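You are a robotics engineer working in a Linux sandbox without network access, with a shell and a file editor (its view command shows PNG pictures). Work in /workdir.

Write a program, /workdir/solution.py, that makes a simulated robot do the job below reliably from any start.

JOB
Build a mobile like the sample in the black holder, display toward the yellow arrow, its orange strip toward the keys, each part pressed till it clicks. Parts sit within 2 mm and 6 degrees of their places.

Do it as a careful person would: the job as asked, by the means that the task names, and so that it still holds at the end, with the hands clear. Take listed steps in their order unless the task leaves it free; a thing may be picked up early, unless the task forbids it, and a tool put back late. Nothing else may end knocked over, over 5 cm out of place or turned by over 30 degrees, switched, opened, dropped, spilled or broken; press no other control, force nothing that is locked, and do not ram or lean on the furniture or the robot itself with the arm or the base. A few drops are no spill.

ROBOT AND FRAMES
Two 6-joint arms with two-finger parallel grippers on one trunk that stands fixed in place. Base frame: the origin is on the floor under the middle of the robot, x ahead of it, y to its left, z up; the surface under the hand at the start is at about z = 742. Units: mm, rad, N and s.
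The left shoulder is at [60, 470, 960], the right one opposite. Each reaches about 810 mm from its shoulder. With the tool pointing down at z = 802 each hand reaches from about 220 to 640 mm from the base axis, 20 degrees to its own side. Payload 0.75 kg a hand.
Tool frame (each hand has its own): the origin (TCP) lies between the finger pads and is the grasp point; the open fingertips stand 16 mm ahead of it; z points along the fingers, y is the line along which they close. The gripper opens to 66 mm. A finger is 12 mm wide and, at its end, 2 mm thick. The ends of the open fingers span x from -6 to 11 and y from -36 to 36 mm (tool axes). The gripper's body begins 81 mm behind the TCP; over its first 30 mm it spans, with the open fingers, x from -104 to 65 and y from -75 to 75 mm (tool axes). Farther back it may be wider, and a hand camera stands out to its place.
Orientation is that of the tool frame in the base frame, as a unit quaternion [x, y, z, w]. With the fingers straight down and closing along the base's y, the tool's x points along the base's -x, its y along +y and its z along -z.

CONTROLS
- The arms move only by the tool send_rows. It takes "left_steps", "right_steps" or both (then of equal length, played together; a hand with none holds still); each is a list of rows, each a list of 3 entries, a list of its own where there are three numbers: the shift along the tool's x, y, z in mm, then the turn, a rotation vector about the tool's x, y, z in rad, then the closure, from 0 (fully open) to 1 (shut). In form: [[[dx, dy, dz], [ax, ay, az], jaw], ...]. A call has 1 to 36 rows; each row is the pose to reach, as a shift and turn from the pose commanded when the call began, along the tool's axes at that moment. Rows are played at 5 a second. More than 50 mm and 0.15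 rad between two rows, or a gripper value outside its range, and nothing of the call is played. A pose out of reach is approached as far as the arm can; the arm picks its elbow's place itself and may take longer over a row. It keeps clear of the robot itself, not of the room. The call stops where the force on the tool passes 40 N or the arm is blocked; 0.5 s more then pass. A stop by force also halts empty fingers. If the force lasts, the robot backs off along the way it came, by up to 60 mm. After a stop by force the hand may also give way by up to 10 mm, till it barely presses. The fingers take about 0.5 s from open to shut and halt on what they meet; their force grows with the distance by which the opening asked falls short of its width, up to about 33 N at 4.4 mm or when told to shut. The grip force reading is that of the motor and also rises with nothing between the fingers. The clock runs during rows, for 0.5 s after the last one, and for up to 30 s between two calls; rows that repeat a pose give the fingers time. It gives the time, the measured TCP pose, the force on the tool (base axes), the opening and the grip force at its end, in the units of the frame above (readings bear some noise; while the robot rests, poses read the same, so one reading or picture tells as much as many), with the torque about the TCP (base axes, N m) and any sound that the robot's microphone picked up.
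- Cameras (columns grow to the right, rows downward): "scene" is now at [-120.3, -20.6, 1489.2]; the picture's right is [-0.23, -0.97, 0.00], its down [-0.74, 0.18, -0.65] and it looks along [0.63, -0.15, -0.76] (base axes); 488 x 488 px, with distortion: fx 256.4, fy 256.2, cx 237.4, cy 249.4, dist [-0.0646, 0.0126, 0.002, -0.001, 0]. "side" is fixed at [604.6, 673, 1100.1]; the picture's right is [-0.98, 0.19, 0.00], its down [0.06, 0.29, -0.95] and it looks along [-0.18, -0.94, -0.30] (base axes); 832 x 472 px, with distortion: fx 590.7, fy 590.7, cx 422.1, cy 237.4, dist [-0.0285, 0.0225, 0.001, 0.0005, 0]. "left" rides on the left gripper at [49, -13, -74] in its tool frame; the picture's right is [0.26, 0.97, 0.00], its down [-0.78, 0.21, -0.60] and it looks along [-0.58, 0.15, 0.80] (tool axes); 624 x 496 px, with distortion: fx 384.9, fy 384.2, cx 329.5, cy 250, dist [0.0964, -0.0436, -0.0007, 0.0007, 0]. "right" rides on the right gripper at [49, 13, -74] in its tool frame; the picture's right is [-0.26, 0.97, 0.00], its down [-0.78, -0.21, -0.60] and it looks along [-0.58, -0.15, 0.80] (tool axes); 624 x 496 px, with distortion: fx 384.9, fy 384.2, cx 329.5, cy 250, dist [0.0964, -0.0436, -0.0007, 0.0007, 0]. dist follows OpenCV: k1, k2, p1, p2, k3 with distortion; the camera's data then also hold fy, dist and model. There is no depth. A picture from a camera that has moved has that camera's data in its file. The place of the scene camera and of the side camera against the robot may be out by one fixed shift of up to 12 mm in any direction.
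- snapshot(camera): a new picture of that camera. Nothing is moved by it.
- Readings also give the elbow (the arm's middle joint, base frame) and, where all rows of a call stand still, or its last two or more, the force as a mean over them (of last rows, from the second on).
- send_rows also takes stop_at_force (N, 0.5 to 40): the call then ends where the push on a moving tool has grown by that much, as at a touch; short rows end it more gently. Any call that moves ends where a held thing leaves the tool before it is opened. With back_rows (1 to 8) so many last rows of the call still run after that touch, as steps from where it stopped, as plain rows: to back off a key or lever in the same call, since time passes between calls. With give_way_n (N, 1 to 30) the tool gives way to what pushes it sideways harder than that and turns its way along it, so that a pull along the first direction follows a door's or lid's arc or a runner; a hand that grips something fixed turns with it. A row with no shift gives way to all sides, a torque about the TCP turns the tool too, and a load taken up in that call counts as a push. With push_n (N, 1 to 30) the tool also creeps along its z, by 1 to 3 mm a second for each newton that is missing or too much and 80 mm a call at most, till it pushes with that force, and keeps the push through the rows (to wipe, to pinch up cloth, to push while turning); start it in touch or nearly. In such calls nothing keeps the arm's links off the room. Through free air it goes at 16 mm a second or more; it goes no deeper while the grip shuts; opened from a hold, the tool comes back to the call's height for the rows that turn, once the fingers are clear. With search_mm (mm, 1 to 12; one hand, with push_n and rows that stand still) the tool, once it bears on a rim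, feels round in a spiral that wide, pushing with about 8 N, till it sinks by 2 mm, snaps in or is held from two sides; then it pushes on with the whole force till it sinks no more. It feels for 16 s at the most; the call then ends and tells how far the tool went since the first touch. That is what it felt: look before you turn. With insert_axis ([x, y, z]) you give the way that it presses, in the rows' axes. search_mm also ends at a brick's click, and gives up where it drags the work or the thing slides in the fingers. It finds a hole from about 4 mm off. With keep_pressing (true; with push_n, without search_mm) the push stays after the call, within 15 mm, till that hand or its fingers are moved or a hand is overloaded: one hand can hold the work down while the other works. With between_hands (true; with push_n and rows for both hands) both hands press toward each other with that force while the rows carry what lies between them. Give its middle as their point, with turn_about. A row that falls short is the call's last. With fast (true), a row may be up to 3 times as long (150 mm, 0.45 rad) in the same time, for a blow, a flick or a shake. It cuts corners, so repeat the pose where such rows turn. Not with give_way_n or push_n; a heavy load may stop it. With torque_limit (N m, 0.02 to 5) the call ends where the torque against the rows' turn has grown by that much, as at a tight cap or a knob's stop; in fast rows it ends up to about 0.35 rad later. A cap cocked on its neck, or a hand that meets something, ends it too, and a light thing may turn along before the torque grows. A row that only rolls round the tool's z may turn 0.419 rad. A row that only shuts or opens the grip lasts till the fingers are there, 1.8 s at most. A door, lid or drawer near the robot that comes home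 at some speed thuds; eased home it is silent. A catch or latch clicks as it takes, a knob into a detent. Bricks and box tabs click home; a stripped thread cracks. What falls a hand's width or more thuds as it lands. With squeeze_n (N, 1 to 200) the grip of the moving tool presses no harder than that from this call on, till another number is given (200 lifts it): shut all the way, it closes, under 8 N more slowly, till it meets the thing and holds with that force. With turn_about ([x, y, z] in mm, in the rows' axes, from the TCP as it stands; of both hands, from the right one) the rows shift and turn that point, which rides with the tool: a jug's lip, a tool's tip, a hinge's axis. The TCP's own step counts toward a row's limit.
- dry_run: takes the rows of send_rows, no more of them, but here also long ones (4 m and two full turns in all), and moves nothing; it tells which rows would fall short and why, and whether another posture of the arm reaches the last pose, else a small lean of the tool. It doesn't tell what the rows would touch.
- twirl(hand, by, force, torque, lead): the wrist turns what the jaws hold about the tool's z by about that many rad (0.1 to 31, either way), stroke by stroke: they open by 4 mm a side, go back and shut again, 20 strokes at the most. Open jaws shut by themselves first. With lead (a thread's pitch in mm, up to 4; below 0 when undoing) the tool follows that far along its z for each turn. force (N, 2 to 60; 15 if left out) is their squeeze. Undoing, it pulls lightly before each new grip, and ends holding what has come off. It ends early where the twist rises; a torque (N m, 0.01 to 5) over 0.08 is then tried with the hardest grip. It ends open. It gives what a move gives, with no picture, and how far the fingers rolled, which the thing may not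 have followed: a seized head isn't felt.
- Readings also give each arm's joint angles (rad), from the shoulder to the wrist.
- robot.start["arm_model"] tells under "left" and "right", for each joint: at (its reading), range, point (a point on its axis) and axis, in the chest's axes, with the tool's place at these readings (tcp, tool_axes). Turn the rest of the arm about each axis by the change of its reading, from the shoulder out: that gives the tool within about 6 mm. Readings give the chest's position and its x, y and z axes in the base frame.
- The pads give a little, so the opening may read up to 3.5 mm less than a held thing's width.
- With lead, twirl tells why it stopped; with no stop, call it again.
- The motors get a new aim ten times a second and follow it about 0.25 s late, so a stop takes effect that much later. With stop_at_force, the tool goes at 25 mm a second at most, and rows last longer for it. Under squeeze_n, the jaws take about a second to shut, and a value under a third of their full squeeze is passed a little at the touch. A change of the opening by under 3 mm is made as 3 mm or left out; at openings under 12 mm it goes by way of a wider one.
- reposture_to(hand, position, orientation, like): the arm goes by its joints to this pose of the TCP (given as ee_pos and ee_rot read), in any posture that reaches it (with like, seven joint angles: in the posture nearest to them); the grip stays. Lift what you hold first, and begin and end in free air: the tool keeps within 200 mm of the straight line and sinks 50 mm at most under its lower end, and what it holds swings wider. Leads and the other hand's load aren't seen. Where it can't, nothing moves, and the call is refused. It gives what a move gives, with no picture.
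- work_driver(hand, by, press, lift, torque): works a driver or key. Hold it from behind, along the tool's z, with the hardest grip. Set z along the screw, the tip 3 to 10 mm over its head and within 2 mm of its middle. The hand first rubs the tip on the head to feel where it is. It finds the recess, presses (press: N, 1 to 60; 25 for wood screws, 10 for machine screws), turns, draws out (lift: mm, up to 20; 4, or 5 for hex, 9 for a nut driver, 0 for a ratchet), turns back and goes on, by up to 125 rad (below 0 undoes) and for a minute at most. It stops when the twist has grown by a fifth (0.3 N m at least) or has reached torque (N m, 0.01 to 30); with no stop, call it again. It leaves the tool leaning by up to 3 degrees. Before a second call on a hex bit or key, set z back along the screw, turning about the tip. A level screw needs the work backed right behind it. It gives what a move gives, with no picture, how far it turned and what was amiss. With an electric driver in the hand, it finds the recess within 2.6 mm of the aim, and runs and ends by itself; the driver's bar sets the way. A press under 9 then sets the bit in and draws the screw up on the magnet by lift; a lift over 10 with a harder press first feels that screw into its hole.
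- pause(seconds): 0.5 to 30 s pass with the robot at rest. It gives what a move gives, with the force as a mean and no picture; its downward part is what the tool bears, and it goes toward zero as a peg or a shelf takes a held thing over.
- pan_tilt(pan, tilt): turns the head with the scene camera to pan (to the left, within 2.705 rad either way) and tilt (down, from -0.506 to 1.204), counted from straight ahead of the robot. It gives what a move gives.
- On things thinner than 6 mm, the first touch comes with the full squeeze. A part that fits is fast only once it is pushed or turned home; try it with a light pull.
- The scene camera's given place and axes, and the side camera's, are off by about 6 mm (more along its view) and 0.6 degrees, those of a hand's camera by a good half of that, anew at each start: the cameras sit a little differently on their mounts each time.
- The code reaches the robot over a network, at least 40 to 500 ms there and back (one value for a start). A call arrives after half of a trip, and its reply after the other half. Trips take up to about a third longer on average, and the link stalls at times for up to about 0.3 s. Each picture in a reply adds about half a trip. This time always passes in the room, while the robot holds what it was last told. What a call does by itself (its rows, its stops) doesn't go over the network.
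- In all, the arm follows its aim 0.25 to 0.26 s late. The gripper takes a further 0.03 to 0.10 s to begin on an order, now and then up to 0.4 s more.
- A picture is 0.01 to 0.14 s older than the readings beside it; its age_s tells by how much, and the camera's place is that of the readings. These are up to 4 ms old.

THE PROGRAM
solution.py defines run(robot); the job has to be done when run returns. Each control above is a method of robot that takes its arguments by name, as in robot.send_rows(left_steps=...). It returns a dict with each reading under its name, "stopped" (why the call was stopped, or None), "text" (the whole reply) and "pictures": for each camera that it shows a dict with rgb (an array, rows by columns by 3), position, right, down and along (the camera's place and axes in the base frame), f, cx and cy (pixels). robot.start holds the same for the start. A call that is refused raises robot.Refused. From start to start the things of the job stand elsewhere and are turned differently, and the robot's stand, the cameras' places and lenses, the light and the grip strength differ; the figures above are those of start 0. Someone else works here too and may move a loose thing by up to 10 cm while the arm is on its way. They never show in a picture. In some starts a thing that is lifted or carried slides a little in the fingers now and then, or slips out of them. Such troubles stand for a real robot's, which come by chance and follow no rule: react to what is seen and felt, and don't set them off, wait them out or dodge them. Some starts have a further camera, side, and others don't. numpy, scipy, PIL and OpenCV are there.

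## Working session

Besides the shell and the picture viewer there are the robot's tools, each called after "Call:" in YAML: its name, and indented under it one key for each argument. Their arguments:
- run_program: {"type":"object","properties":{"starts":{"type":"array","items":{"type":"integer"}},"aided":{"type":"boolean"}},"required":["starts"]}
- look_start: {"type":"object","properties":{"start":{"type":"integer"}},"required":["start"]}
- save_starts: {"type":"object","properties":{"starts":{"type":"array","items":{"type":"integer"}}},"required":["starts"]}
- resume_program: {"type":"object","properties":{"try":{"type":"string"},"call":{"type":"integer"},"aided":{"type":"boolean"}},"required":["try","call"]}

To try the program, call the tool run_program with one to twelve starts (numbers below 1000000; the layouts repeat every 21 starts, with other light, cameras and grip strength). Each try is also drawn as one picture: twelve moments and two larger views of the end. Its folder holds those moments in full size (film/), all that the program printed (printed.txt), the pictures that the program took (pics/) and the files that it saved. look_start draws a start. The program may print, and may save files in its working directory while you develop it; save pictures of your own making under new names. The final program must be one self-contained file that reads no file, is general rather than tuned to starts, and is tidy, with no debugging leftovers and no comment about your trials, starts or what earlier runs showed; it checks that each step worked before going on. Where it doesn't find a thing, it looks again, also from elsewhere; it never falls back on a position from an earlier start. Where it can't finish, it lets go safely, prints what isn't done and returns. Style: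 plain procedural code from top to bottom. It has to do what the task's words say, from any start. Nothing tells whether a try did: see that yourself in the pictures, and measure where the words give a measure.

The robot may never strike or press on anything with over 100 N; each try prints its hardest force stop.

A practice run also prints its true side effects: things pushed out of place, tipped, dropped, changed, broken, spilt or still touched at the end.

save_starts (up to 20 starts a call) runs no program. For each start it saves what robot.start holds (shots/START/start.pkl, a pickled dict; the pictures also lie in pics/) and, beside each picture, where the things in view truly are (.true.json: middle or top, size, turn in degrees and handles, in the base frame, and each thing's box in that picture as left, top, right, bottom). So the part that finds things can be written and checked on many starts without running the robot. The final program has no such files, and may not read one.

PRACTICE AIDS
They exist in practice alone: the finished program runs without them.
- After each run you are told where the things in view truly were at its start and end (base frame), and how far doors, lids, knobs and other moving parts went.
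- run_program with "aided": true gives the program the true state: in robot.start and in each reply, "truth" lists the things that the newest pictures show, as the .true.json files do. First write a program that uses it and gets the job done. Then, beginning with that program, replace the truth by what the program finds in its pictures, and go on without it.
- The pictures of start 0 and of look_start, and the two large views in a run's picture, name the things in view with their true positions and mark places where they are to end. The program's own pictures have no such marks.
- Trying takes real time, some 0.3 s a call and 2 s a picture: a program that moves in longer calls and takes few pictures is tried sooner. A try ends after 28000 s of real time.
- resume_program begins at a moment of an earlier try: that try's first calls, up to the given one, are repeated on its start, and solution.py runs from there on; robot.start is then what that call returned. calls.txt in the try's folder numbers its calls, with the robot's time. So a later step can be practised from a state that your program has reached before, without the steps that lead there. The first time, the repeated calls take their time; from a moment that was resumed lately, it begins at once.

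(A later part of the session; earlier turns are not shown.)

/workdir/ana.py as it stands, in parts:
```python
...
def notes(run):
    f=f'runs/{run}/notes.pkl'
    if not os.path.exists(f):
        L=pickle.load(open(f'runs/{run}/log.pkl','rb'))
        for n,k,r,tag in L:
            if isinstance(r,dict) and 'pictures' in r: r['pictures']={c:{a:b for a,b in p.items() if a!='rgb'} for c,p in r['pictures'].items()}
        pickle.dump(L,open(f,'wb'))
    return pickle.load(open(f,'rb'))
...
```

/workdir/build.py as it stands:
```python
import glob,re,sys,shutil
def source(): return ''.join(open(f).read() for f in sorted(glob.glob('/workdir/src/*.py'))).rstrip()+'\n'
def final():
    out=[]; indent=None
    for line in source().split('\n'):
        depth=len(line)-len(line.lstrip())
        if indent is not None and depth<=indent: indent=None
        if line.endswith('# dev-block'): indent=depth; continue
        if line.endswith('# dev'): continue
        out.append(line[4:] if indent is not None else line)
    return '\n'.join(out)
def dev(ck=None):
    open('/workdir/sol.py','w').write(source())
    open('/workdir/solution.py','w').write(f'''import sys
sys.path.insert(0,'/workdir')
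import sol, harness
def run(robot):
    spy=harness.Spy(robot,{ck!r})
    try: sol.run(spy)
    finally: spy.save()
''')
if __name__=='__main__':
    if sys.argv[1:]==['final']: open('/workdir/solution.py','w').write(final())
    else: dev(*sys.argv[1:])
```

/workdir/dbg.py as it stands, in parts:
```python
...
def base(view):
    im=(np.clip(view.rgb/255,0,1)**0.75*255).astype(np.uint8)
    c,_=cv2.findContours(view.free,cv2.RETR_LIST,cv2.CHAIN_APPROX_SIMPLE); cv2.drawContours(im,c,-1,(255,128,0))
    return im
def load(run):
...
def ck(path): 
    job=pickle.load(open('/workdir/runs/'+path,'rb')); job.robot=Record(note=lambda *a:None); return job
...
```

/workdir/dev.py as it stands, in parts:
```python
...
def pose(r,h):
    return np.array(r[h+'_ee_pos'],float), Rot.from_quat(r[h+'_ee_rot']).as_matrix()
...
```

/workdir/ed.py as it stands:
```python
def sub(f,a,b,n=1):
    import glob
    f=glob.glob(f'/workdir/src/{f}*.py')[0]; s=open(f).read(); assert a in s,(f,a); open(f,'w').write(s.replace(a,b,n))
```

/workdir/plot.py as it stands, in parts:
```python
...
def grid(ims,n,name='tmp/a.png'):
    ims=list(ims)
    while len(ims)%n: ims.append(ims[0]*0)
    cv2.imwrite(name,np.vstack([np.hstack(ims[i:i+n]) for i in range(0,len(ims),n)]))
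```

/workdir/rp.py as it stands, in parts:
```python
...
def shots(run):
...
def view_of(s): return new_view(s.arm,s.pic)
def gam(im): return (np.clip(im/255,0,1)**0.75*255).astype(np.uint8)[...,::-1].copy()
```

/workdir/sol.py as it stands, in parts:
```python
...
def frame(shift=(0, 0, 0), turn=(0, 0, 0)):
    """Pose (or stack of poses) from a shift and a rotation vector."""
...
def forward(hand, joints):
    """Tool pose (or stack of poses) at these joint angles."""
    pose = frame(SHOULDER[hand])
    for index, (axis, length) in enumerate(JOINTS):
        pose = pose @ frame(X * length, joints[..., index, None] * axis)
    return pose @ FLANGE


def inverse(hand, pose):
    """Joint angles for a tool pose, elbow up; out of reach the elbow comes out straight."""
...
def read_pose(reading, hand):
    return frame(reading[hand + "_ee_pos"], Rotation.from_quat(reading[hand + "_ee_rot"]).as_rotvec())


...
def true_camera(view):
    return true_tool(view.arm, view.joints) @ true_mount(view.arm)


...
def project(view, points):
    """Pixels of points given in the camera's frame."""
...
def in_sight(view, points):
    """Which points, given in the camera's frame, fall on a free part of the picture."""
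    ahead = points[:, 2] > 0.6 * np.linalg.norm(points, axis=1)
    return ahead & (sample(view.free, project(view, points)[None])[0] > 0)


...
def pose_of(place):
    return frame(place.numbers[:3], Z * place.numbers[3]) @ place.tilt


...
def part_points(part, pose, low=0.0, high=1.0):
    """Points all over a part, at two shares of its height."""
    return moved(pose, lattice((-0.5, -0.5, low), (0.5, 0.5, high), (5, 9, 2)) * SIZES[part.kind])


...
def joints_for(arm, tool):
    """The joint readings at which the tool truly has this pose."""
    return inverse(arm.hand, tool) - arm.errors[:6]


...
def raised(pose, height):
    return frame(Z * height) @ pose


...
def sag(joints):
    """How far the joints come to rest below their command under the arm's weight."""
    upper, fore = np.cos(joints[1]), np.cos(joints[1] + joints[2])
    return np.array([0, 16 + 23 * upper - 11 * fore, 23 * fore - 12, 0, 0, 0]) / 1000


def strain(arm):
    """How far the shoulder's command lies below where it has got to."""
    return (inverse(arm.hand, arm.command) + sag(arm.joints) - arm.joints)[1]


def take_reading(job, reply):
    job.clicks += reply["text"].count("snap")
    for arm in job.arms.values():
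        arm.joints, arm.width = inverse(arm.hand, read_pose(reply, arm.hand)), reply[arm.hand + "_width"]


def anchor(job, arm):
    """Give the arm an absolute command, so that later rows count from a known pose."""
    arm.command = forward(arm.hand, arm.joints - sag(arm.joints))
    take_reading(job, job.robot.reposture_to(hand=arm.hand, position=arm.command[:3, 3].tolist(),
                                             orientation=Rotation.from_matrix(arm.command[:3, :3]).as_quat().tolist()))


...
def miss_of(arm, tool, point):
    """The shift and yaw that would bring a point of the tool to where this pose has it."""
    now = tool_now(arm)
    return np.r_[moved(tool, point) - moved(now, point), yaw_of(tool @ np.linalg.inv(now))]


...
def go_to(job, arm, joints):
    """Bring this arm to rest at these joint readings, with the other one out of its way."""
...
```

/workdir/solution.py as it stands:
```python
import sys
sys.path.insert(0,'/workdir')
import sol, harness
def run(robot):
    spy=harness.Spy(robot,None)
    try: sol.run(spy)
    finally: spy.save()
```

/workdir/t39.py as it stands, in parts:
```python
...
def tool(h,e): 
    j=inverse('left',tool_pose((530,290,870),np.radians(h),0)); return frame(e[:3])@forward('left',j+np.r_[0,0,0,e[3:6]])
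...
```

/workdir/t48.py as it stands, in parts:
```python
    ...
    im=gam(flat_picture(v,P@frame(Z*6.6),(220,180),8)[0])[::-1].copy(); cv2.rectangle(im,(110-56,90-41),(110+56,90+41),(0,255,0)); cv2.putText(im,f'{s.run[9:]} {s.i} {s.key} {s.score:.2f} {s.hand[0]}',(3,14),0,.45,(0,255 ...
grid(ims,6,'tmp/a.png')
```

```bash
cd /workdir && cat > t56.py <<'EOF'
from rp import *
S={s.i:s for s in shots('025_start4')}; ims=[]
for i in (332,341,349,352,355,361):
    s=S[i]; v=view_of(s); im=base(v)[...,::-1].copy(); P=frame((657.2,177.5,743.4),Z*-0.63)
    pts=part_points(Record(kind='cap'),np.linalg.inv(true_camera(v))@P,1); print(i,in_sight(v,pts).mean(),s.notes,s.entries)
    cv2.circle(im,tuple(project(v,pts.mean(0)).astype(int).tolist()),30,(0,255,255)); cv2.putText(im,str(i),(3,14),0,.5,(0,255,255)); ims.append(im)
grid(ims,3,'tmp/a.png')
EOF
python t56.py
```

```text
332 1.0 [('phone', None), ('known', ('2', 0.9694658517837524, array([-0.44,  1.75,  0.  ,  0.  ,  0.  ,  0.  ]), np.float64(121.69817521249536)))] [('2', np.float64(5.1))]
341 1.0 [('phone', None), ('known', ('2', 0.9785359501838684, array([-0.45,  0.49,  0.  ,  0.  ,  0.  ,  0.01]), np.float64(119.11636959704641)))] [('2', np.float64(0.0))]
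349 0.7777777777777778 [('phone', None)] []
352 1.0 [('phone', (np.float64(1.0), np.int64(27)))] [('body', np.float64(0.7)), ('2', np.float64(0.0))]
355 0.8888888888888888 [('phone', None)] []
361 0.6222222222222222 [('phone', None)] []
```

View /workdir/tmp/a.png

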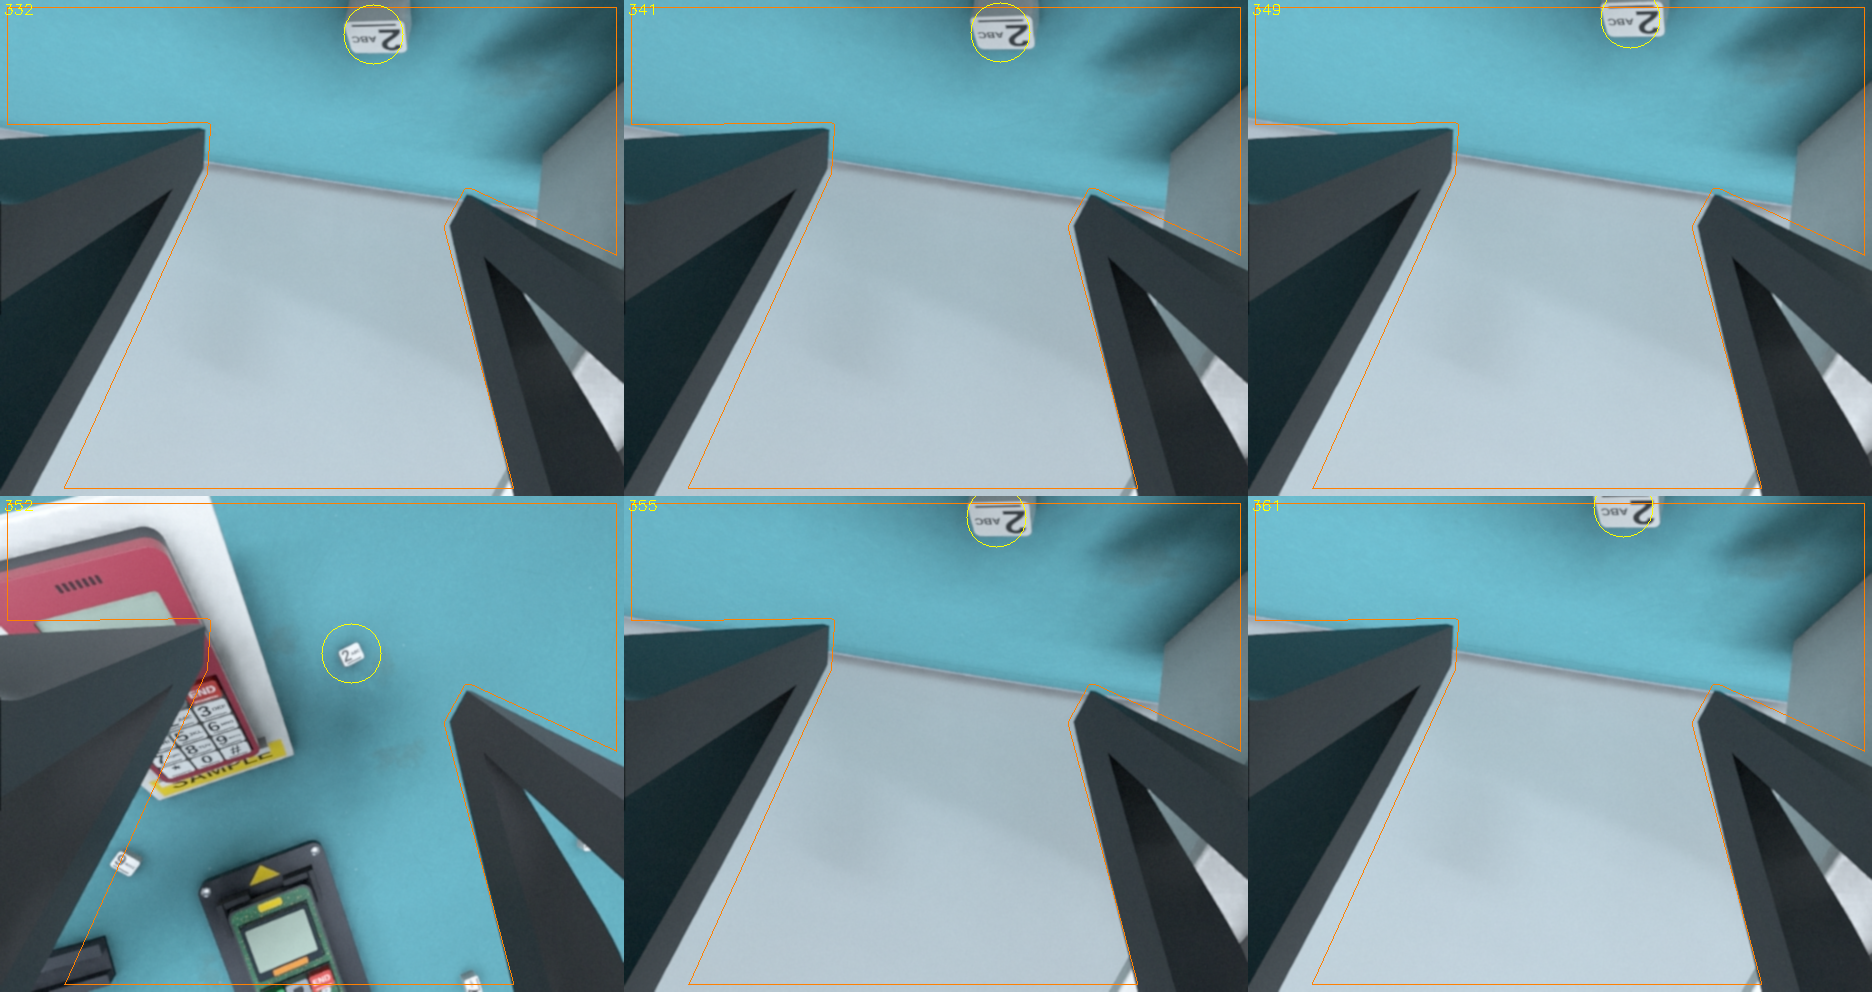

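```bash
cd /workdir && cat > t57.py <<'EOF'
from ana import *
R=[]; J=[]
for s in (11,12,14,16,17,18,19,20,0,2,4,13):
    prev={}
    for n,k,r,tag in notes(f'025_start{s}')[1:]:
        if isinstance(r,dict) and 'text' in r: last=r; lastk=k
        if n=='state':
            h,T,q,c,ld=r; d=(c+sag(q)-q)*1000
            if h in prev:
                p,pc,pT=prev[h]; dq=(q-p)*1000; dc=(c-pc)*1000
                if abs(dc[[0,2]]).max()<1e-3 and 2<dc[1]<8 and (T[2,3]-pT[2,3])<-1.5 and dq[1]>3: R.append((q[2],d[1],d[2],q[1],s,h=='left'))
            prev[h]=(q,c,T)
R=np.array(R); print(len(R))
for lo,hi in ((0,.6),(.6,.8),(.8,1),(1,1.2),(1.2,2)):
    a=R[(R[:,0]>lo)&(R[:,0]<=hi)]; k,b=np.polyfit(a[:,2],a[:,1],1)
    print(lo,hi,len(a),'slope %.2f icpt %.1f'%(k,b),'sd raw %.1f fit %.1f k=.35: %.1f'%(a[:,1].std(),(a[:,1]-k*a[:,2]).std(),(a[:,1]+.35*a[:,2]).std()),'elbow sd %.1f mean %.1f'%(a[:,2].std(),a[:,2].mean()))
e=R[:,1]+.35*R[:,2]
for s in np.unique(R[:,4]): print(int(s),[ '%.1f+-%.1f'%(e[m].mean(),e[m].std()) for l in (0,1) for m in [(R[:,4]==s)&(R[:,5]==l)] if m.sum()>3])
print(np.percentile(e,[0,1,10,50,90,99,100]))
EOF
python t57.py
```

```text
1749
0 0.6 42 slope -0.39 icpt 15.8 sd raw 6.4 fit 2.5 k=.35: 2.5 elbow sd 15.2 mean -1.6
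0.6 0.8 224 slope -0.51 icpt 16.1 sd raw 5.4 fit 2.8 k=.35: 3.1 elbow sd 9.1 mean 2.2
0.8 1 910 slope -0.39 icpt 16.8 sd raw 3.9 fit 2.6 k=.35: 2.6 elbow sd 7.4 mean 2.2
1 1.2 300 slope -0.26 icpt 16.8 sd raw 2.7 fit 2.1 k=.35: 2.2 elbow sd 6.1 mean -0.7
1.2 2 269 slope -0.24 icpt 16.9 sd raw 2.9 fit 2.4 k=.35: 2.5 elbow sd 6.7 mean -0.3
0 ['17.8+-2.6', '14.6+-2.3']
2 ['15.8+-2.3', '15.4+-2.1']
4 ['11.1+-4.6', '17.8+-3.7']
11 ['16.8+-1.9', '15.6+-2.1']
12 ['17.1+-2.3', '17.1+-2.0']
13 ['16.4+-2.5', '15.9+-2.4']
14 ['16.4+-2.0', '16.3+-2.2']
16 ['15.3+-2.2', '16.0+-1.9']
17 ['16.4+-2.4', '16.1+-2.0']
18 ['17.0+-2.6', '17.4+-2.7']
19 ['17.5+-2.2', '16.0+-1.6']
20 ['16.5+-2.1', '14.2+-1.6']
[ 2.1 10.3 13.4 16.6 19.7 22.3 29.8]
```

```bash
cd /workdir && python - <<'EOF'
from ed import sub
sub('e','''    """How far the shoulder's command lies below where it has got to."""
    return (inverse(arm.hand, arm.command) + sag(arm.joints) - arm.joints)[1]
''','''    """How far the command of shoulder and elbow lies below where they have got to, as an angle at the shoulder."""
    return (inverse(arm.hand, arm.command) + sag(arm.joints) - arm.joints)[1:3] @ (1, 0.4)
''')
sub('e','''    touch = max(strain(arm), FRICTION[1]) + 0.01
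    for _ in range(10):
        miss = miss_of(arm, tool, point)
        low = miss[2] > -0.5
''','''    touch, low = max(strain(arm), SLIDING_STRAIN) + 0.011, False
    for _ in range(12):
        miss = miss_of(arm, tool, point)
        low = miss[2] > (-1.0 if low else -0.5)
''')
sub('e','''        step[1] = min(0, 0.002 - strain(arm)) if low else max(step[1], 0)
''','''        step[1] = min(0, 0.002 - strain(arm)) if low else max(step[1], 0) + max(SLIDING_STRAIN - 0.002 - strain(arm), 0)
''')
sub('e','''FINE_JOINTS =''','''SLIDING_STRAIN = 0.0135
FINE_JOINTS =''')
sub('e','''def raised(pose, height):
    return frame(Z * height) @ pose
''','''def raised(pose, height):
    return frame(Z * height) @ pose


def hovering(tool):
    """Where the tool waits above this pose. With its camera side low it draws back too, to keep the spot in view."""
    back = HOVER * max(0.0, -tool[2, 0])
    return raised(tool, HOVER - back) @ frame(-Z * back)
''')
sub('e','HOVER = 35.0\n','')
sub('e','GRIPPER_POINTS =','HOVER = 35.0\nGRIPPER_POINTS =')
sub('g','joints_for(arm, raised(tool, HOVER)), hand_points','joints_for(arm, hovering(tool)), hand_points')
sub('g','go_to(job, arm, joints_for(arm, raised(tool, HOVER)))','go_to(job, arm, joints_for(arm, hovering(tool)))')
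sub('g','joints_for(arm, raised(pose_of(part.place) @ tool, HOVER))','joints_for(arm, hovering(pose_of(part.place) @ tool))')
# anchoring
sub('e','''        arm.joints, arm.width = inverse(arm.hand, read_pose(reply, arm.hand)), reply[arm.hand + "_width"]
''','''        arm.joints, arm.width = inverse(arm.hand, read_pose(reply, arm.hand)), reply[arm.hand + "_width"]
        arm.posture = list(reply[arm.hand + "_joint angles"])
''')
sub('e','''    """Give the arm an absolute command, so that later rows count from a known pose."""
    arm.command = forward(arm.hand, arm.joints - sag(arm.joints))
    take_reading(job, job.robot.reposture_to(hand=arm.hand, position=arm.command[:3, 3].tolist(),
                                             orientation=Rotation.from_matrix(arm.command[:3, :3]).as_quat().tolist()))
''','''    """Give the arm an absolute command, so that later rows count from a known pose; over many calls it drifts."""
    arm.command, arm.calls = forward(arm.hand, arm.joints - sag(arm.joints)), 0
    turn = Rotation.from_matrix(arm.command[:3, :3]).as_quat()
    try:
        take_reading(job, job.robot.reposture_to(hand=arm.hand, position=arm.command[:3, 3].tolist(),
                                                 orientation=turn.tolist(), like=arm.posture))
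    except job.robot.Refused:
        arm.command = forward(arm.hand, arm.joints)
''')
sub('e','''        arm.command = chunk[-1]
''','''        arm.command, arm.calls = chunk[-1], arm.calls + 1
''')
sub('e','''        if reply["stopped"]:
            anchor(job, arm)
''','''        if reply["stopped"] or "out of reach" in reply["text"]:
            anchor(job, arm)
''')
sub('e','''    arm.jaw = arm.jaw if arm.load else 0.0
''','''    if not arm.load:
        arm.jaw = 0.0
        if arm.calls > 50:
            anchor(job, arm)
''')
sub('a','''                  command=pose, joints=inverse(hand, pose), width=start[hand + "_width"], jaw=0.0, load=None)''','''                  command=pose, calls=0, joints=inverse(hand, pose), posture=list(start[hand + "_joint angles"]),
                  width=start[hand + "_width"], jaw=0.0, load=None)''')
sub('g','"display": [(0, 0, 1.7)], "cap": [(0, 0, 3.6)]','"display": [(0, 0, 1.3)], "cap": [(0, 0, 3.2)]')
sub('g','arm.width + 7), boxes) > 0.8), 8)','arm.width + 7), boxes) > 0.4), 8)')
sub('g','if miss[2] < -1 or np.hypot','if miss[2] < -1.3 or np.hypot')
EOF
python - <<'EOF'
import pickle
s=pickle.load(open('/workdir/shots/'+sorted(__import__('os').listdir('/workdir/shots'))[0]+'/start.pkl','rb')); print({k:type(v) for k,v in s.items()})
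EOF
cat > t58.py <<'EOF'
from rp import *
S=[s for s in shots('025_start14') if s.i>825]; ims=[]; job=ck('025_start14/ck_last.pkl')
P=np.array([416-4,6,748.])
keep=[]
for s in S:
    v=view_of(s); c=np.linalg.inv(true_camera(v))@np.r_[P,1]
    if in_sight(v,c[None,:3])[0] and np.linalg.norm(c[:3])<340:
        u=project(v,c[:3]).astype(int); im=np.pad(s.pic['rgb'],((60,60),(60,60),(0,0)))[u[1]:u[1]+120,u[0]:u[0]+120]
        im=cv2.resize(gam(im),None,fx=2,fy=2); cv2.putText(im,f'{s.i} {s.hand[0]} {np.linalg.norm(c[:3]):.0f}',(3,14),0,.5,(0,255,255)); ims.append(im); keep.append(s)
print(len(S),len(ims)); grid(ims[:15],5,'tmp/a.png'); pickle.dump(keep,open('tmp/side.pkl','wb'))
EOF
python t58.py
```

```text
{'stopped': <class 'NoneType'>, 'text': <class 'str'>, 'clock': <class 'float'>, 'left_ee_pos': <class 'list'>, 'left_ee_rot': <class 'list'>, 'left_ft_force': <class 'list'>, 'left_ft_torque': <class 'list'>, 'left_width': <class 'float'>, 'left_gripper_force': <class 'float'>, 'left_joint angles': <class 'list'>, 'left_elbow': <class 'list'>, 'right_ee_pos': <class 'list'>, 'right_ee_rot': <class 'list'>, 'right_ft_force': <class 'list'>, 'right_ft_torque': <class 'list'>, 'right_width': <class 'float'>, 'right_gripper_force': <class 'float'>, 'right_joint angles': <class 'list'>, 'right_elbow': <class 'list'>, 'chest position': <class 'list'>, 'chest axes': <class 'list'>, 'head pan, tilt': <class 'list'>, 'pictures': <class 'dict'>, 'arm_model': <class 'dict'>}
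186 35
```

View /workdir/tmp/a.png

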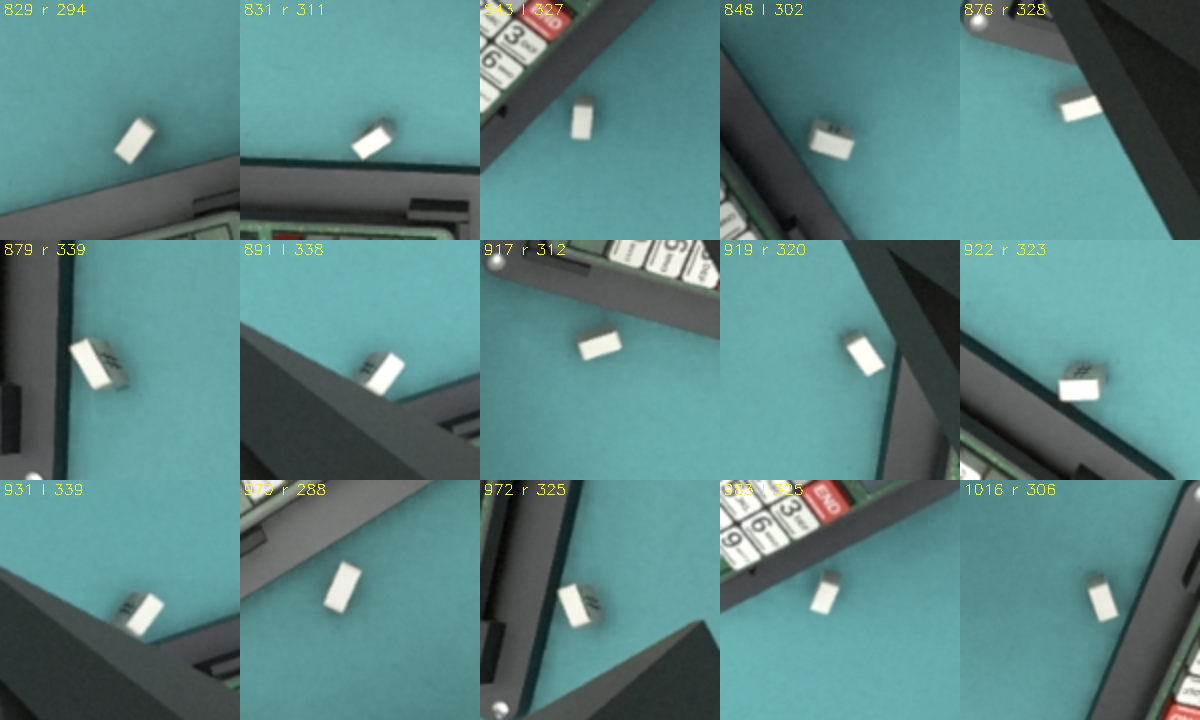

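```bash
cd /workdir && ls && wc -l src/*.py && python build.py && echo built
```

```text
__pycache__
ana.py
ba.py
bodyfit.py
build.py
calib0.py
dbg.py
dev.py
e1.py
ed.py
errfit.py
exp.py
harness.py
kin.py
pics
plot.py
refit.py
rp.py
runs
shots
show.py
sol.py
solution.py
src
src_ctx3
src_ctx4
start0
t1.py
t10.py
t11.py
t12.py
t13.py
t14.py
t15.py
t16.py
t17.py
t18.py
t19.py
t2.py
t20.py
t21.py
t22.py
t23.py
t24.py
t25.py
t26.py
t27.py
t3.py
t30.py
t31.py
t32.py
t33.py
t34.py
t35.py
t36.py
t37.py
t38.py
t39.py
t4.py
t40.py
t41.py
t42.py
t43.py
t44.py
t45.py
t46.py
t47.py
t48.py
t49.py
t5.py
t50.py
t51.py
t52.py
t53.py
t54.py
t55.py
t56.py
t57.py
t58.py
t6.py
t7.py
t8.py
t9.py
tmp
vis.py
  119 src/a_base.py
   95 src/b_models.py
  231 src/c_vision.py
   83 src/d_map.py
  292 src/e_motion.py
  284 src/f_survey.py
  383 src/g_assemble.py
 1487 total
built
```

```bash
cd /workdir && cat src/a_base.py src/b_models.py
```

```text
"""Build a mobile in its holder: body, display, keycaps and cover, each pressed till it clicks.

Poses are 4x4 matrices in mm. The arms' readings are off by fixed joint offsets, so every picture
of a part also goes into a running calibration of the arm that took it.
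"""
import base64
import zlib
from types import SimpleNamespace as Record

import cv2
import numpy as np
from scipy import fft
from scipy.spatial.transform import Rotation

# ---------------------------------------------------------------- geometry

X, Y, Z = np.eye(3)


def frame(shift=(0, 0, 0), turn=(0, 0, 0)):
    """Pose (or stack of poses) from a shift and a rotation vector."""
    shift, turn = np.broadcast_arrays(np.array(shift, float), np.array(turn, float))
    pose = np.zeros(shift.shape[:-1] + (4, 4))
    pose[..., :3, :3] = Rotation.from_rotvec(turn.copy()).as_matrix()
    pose[..., :3, 3] = shift
    pose[..., 3, 3] = 1
    return pose


def step_of(pose):
    """The six numbers that frame() turns into this pose."""
    return np.concatenate([pose[..., :3, 3], Rotation.from_matrix(pose[..., :3, :3]).as_rotvec()], -1)


def step_between(start, end):
    return step_of(np.linalg.inv(start) @ end)


def moved(pose, points):
    return np.asarray(points, float) @ pose[:3, :3].T + pose[:3, 3]


def lattice(low, high, counts):
    """Points that fill a box evenly."""
    return np.stack(np.meshgrid(*map(np.linspace, low, high, counts)), -1).reshape(-1, 3)


def yaw_of(pose):
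    return np.arctan2(pose[1, 0], pose[0, 0])


def distance(one, other):
    return np.linalg.norm(one[:3, 3] - other[:3, 3])


# ---------------------------------------------------------------- the robot

SHOULDER = {"left": (60, 470, 960), "right": (60, -470, 960)}
UPPER_ARM, FOREARM, HAND = 305.85, 300.0, 199.75
JOINTS = ((Z, 0), (Y, 0), (Y, UPPER_ARM), (X, FOREARM), (Y, 0), (X, 0))
FLANGE = frame((HAND, 0, 0), Y * np.pi / 2)
OPEN, EMPTY = 66.0, 2.5
TIP = np.array([3.3, 0, 16])
FINGER_HULLS = (
    [(-2.5, 0, 16), (9, 0, 16), (9, 1, 16), (-2.5, 1, 16), (-15, 0, -55), (-15, 25, -55), (23, 4, -40), (22, 23, -38)],
    [(29, 5, -47), (29, 27, -47), (33, 5, -56), (33, 27, -56), (25, 30, -68), (25, 5, -68), (-15, 2, -55),
     (-15, 30, -55)],
)


def forward(hand, joints):
    """Tool pose (or stack of poses) at these joint angles."""
    pose = frame(SHOULDER[hand])
    for index, (axis, length) in enumerate(JOINTS):
        pose = pose @ frame(X * length, joints[..., index, None] * axis)
    return pose @ FLANGE


def inverse(hand, pose):
    """Joint angles for a tool pose, elbow up; out of reach the elbow comes out straight."""
    wrist = pose[:3, 3] - HAND * pose[:3, 2] - SHOULDER[hand]
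    bend = np.arccos(np.clip((wrist @ wrist - UPPER_ARM ** 2 - FOREARM ** 2) / (2 * UPPER_ARM * FOREARM), -1, 1))
    waist = np.arctan2(wrist[1], wrist[0])
    lift = (-np.arctan2(wrist[2], np.hypot(wrist[0], wrist[1]))
            - np.arctan2(FOREARM * np.sin(bend), UPPER_ARM + FOREARM * np.cos(bend)))
    rest = (frame(turn=Z * waist) @ frame(turn=Y * (lift + bend))).T @ pose @ np.linalg.inv(FLANGE)
    return np.array([waist, lift, bend, np.arctan2(rest[1, 0], -rest[2, 0]),
                     np.arccos(np.clip(rest[0, 0], -1, 1)), np.arctan2(rest[0, 1], rest[0, 2])])


def read_pose(reading, hand):
    return frame(reading[hand + "_ee_pos"], Rotation.from_quat(reading[hand + "_ee_rot"]).as_rotvec())


def camera_pose(picture):
    axes = np.array([picture["right"], picture["down"], picture["along"]], float).T
    return frame(picture["position"], Rotation.from_matrix(axes).as_rotvec())


def new_arm(start, hand):
    """State of one arm. Its errors: six joint offsets, then the camera's shift and turn on its mount."""
    pose = read_pose(start, hand)
    return Record(hand=hand, errors=np.zeros(12), mount=np.linalg.inv(pose) @ camera_pose(start["pictures"][hand]),
                  command=pose, calls=0, joints=inverse(hand, pose), posture=list(start[hand + "_joint angles"]),
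                  width=start[hand + "_width"], jaw=0.0, load=None)


def true_mount(arm):
    return arm.mount @ frame(arm.errors[6:9], arm.errors[9:])


def true_tool(arm, joints):
    return forward(arm.hand, joints + arm.errors[:6])


def true_camera(view):
    return true_tool(view.arm, view.joints) @ true_mount(view.arm)


# ---------------------------------------------------------------- the things

MAT_Z = 742.0
MAT, PLATE, BOARD, METAL, BLACK = (50, 125, 135), (55, 60, 68), (60, 115, 75), (200, 205, 210), (30, 32, 36)
ORANGE, YELLOW, RED, SCREEN, GREY = (225, 115, 40), (235, 210, 35), (190, 90, 100), (140, 165, 150), (125, 125, 125)
BOARD_Z = 7.4
CAP_SIZE = np.array([15.0, 11.4, 6.6])
KEYPAD = ("call", None, "end", "1", "2", "3", "4", "5", "6", "7", "8", "9", "*", "0", "#")
KEY_PLACES = {key: (16.6 * (index % 3 - 1), -13.0 * (index // 3), 8.0) for index, key in enumerate(KEYPAD) if key}

# The keys' legends in the keypad's order: ink in four shades, 42 by 31 dots at three to the mm, bottom row first.
LEGEND_INK = """
eNrtXIF26yoMQ8r///NrwBhDSRFb1273Neds7W01CGALyyY3pZ0LPA6e1+23veMRfhMVefv68UVvs17ExZU+17uv2+rwXAhbjNvL+Ule8Pzqi1TW/fYx
j/Mj3N6aKQDdwuNE3b5j/snvUnmH87uw7ix/QiZr4UD97Pwk3CWbVWWDPP85Rx5HsNTzFpDWbZ63NSDZIc/vkH3ghsjfzds8x5EdyN7jEmlDLn7F8gq7
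99vEj4vkc1bX6WO5r/GOQl7MToHiLGwXIn9qrJiwuj7T/kOLmdcOhdpgjnY6PTuii3uc81H2abSPI93YotG9nsaBiNCemMxiMhJGmlfIvCc70l8zkpW/
K2JA0pFuhsbHpe0ZktUKT1qqczDtPd6nt10RvEAezp9womQjRfOsgkRDZtpvDflaHPAGGNaouWaKjlVXuWx52aU/jrHtR4sL6W6Rvs2KryN8rddxaHgG
ksXGj2LtxDpmf9RcH8EcTB/k/wcJiygFpDG3hDQWpnKLg4c/NmNt7JCRxlKvDxUtUHzAYCtWnG1dr2dFvStecfrddchI7iEpUTb7yV3Zme6MXaslTHLN
Fm5phLLo7qwpckxK9uMP8gKGSvaCK58orRQ0OHM1OhIFeQpwPtpcLE5GhvW9j9A8BNu8zrvGV+cV8ua24i40IqBgS1B6hy/lchNm3c6XY4cWJvR6c23Q
GKKyN8aKd6Ej9FgRv0ZAq534zoYkLubKQCiSYmDFlX02Ulw4J4L8WnkcurQhjUJgL0iz6XNlWOkwIydbuPsmaaK+MU+/H/uAiqeWHdpSiGNC2z4w3sJR
7rNbOnbTXmi2pRImnlxZx/Oppc1Oddp9EnHizMLu7Yx7/KkZsWIhSWZFuKEuLbnKHZkV+W+wYgKepaB/Raw49fzvmecLkJC2LbNTMVD1+AEa0pNdhSML
jfDwEpz3XoK+2zsLsAqyZRjbiKypAZnYObEzWA7tak2lMqlBe6R9lRVORdb+RyTS0Ls32pCWS29IMsjMXruWADTVFB5iFhCSyg0ZXMU4qNlShmpWV5df
FbmSJUNGWv+/UTn3/QLhd/5BKbz8UVbcixXXG5IaKyY5VsRXYkVBc2FXyFUkCuNZzXW2TRsSJVSsJDJL53ubRjEuZR+Iv4y0pXBkPiFxFyfnNtlizCDI
bTqDMKYpfGJqx2w1nxItXiHZTCvBixndgKEEN/J2mbilxX8CScljZZvfQPah2utp8T44xEWs2MZkWVr2UXbHijE3hfTqQHFTQi9ZMY5dyddxnWOB9btO
G7olg2t9VHXmgj+78zRTJO4aqsi2kpZXBAaka+1cEM86+7C8IuY8X03PjkCkgGyzZKq8HpPI6A7pM28Hf0ryM9fQUzln4eFvJ+SM4WCpR7CNqMp8KGQj
WN2ewt7OZYJrBmuzsDT5KhIgRZRS3UhW0AlvziuWfE5IKpacN7qb+jOxot7FZh3jbcgfKX7Ou5/N3BSJ6cT13fvZIMB3xnmjhfkyO2aqQ2yefVmmkKEf
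rhwrgv6HxYQrN48lFHYZyNqQH7G9yNc+jck2orYWMD+TSRf9c0jciAHgs6qWw/WGvKLIYMvzin9WQR9bCnqtJpTKXVOElHPpSi1SR2LMgJZUGdllIzmL
Ki2xaNL04HXvhNdcsq0P3wdqpCcAEarAMWKpMx+RREw0jmI3IGGl6GnOH1m6s4a3rrctjg9JjmC/XUmKcTUp7UVSZURi0NCSWm1Zb8llzOVE6kaJ8YnV
Fry12uJPogQZE/75N/OK+oaprJAsoCEbiPn5+pwivDixjgPdY5+bvQqC0kJAE6WmPdGprlZzsBQkag7Orakd5Bzr2pVFMQtEXJU70pN7fuaknfjJnBmM
LijoQ6npx/k+5F2GW0h9N5Rr0BIng1IOUFLQus3/FQH9nlPcn8P2n+vrm51gPeXhEwgJ42K36llmUUxToojmVNIxlUonco5v1awVrcn1Xp8PBxy4SJvc
j150cOr5htfyI+4OK9ZAEdg7r8hfdjJnM8lIqvapZpYp64oQNq4FOlShpoUPw2E3HYlnBURfQvKtvT8NGUJRqKt5rE1JSTF2on8dDA5pjO/afPfM6a8L
G+0haA4PuPC+KL+poK+elXnpE3+inG6pMSG26P5iFa6M/9/ARffj87erG5WQ48PH15tBOAxJKXu0OE5e83GlTrCqim4MaXPuuUwjTJ59vkZSQMLPZ9gr
lKju8YTaw6NCmxs3GmYST577bQ8Rug8P9S9a7V78+g82piuN
"""
LEGENDS = dict(zip(KEY_PLACES, np.frombuffer(zlib.decompress(base64.b64decode(LEGEND_INK)), np.uint8)
                   .reshape(-1, 31, 42).astype(np.float32)))


def rounded(x, y, width, length, radius=0.0):
    """Corners of a rounded rectangle, anticlockwise."""
    return [(x + side * (width / 2 - radius) + radius * np.cos(angle),
             y + end * (length / 2 - radius) + radius * np.sin(angle))
            for quarter, (side, end) in enumerate(((1, 1), (-1, 1), (-1, -1), (1, -1)))
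            for angle in np.linspace(quarter, quarter + 1, 9) * np.pi / 2]


def outline(corners, z, inside, outside, spacing=2.0, wall=0.0):
    """Samples along a closed outline, a row each: point, tangent, colour step inward, wall.

    wall is the height of a side below the outline that has the inside's colour.
    """
    corners = np.array(list(corners) + [corners[0]], float)
    way = np.r_[0, np.cumsum(np.linalg.norm(np.diff(corners, axis=0), axis=1))]
    count = int(way[-1] / spacing)
    stops = (np.arange(count) + 0.5) * way[-1] / count
    here, ahead = (np.c_[np.interp(stops + lead, way, corners[:, 0]), np.interp(stops + lead, way, corners[:, 1]),
                         np.full(count, z)] for lead in (0, 0.01))
    colour = np.subtract(inside, outside)
    return np.c_[here, (ahead - here) * 100, np.tile(np.r_[colour / np.linalg.norm(colour), wall], (count, 1))]


EDGES = {
    "holder": np.vstack([outline(rounded(0, 0, 91, 171, 6), 8, PLATE, MAT, 3.5, wall=8),
                         outline([(-11, 72.8), (11, 72.8), (0, 84)], 8.3, YELLOW, PLATE, 1)]),
    "body": np.vstack([outline(rounded(0, 16.5, 24, 4.4, 0.8), BOARD_Z + 0.3, ORANGE, BOARD),
                       outline(rounded(0, 61, 16, 5.3, 1), BOARD_Z, YELLOW, BOARD, 1.5),
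                       outline(rounded(0, 0, 6.6, 4.7, 1.5), 14, BLACK, METAL)]
                      + [outline(rounded(x, y, 6.3, 6.3, 3.15), BOARD_Z, METAL, BOARD)
                         for x, y, _ in KEY_PLACES.values()]),
    "display": np.vstack([outline(rounded(0, 2.25, 41.5, 31.5, 1.2), 4, SCREEN, BLACK, 1.5),
                          outline(rounded(0, -17.2, 24.7, 4.5, 0.8), 4, ORANGE, GREY, 1)]),
    "cover": np.vstack([outline(rounded(0, 0, 58, 132, 6), 5, RED, GREY, 3),
                        outline(rounded(0, -26.1, 51.3, 66.7), 5, GREY, RED, 3),
                        outline(rounded(0, 35.95, 40.8, 31), 5, GREY, RED)]),
}
SIZES = {"holder": (91, 171, 8), "body": (58, 132, BOARD_Z), "display": (46, 40, 4), "cover": (58, 132, 5),
         "cap": CAP_SIZE}
LEAST_SHARE = {"holder": 0.85, "body": 0.85, "display": 0.85, "cover": 0.72}
REST_HEIGHT = 11.0
SEATS = {"body": (0, 0, 14), "display": (0, 34, BOARD_Z), **KEY_PLACES, "cover": (0, 0, BOARD_Z)}


def finger_edges(arm):
    """The open fingers' outline in the tool's frame, as the hand's camera sees it."""
    rows = []
    for side in (-1, 1):
        beside_camera = side * arm.mount[1, 3] > 0
        corners = np.array([(16.0, 9, -13.7), (8.6, 0, 16.3), (-2.3, 0, 16.8), (-4.9, 0, -13.2)] if beside_camera
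                           else [(15.9, 9, -14.3), (8.7, 0, 15.7), (-1.6, 0, 15.6), (-7.8, 0, -14.4)])
        corners = ((corners + Y * arm.width / 2) * (1, side, 1))[::side]
        for start, end in zip(corners, corners[1:]):
            rest = np.r_[(end - start) / np.linalg.norm(end - start), -0.3, -0.68, -0.68, 0]
            rows += [np.r_[start + share * (end - start), rest] for share in np.linspace(0.1, 0.9, 16)]
    return np.array(rows)
```

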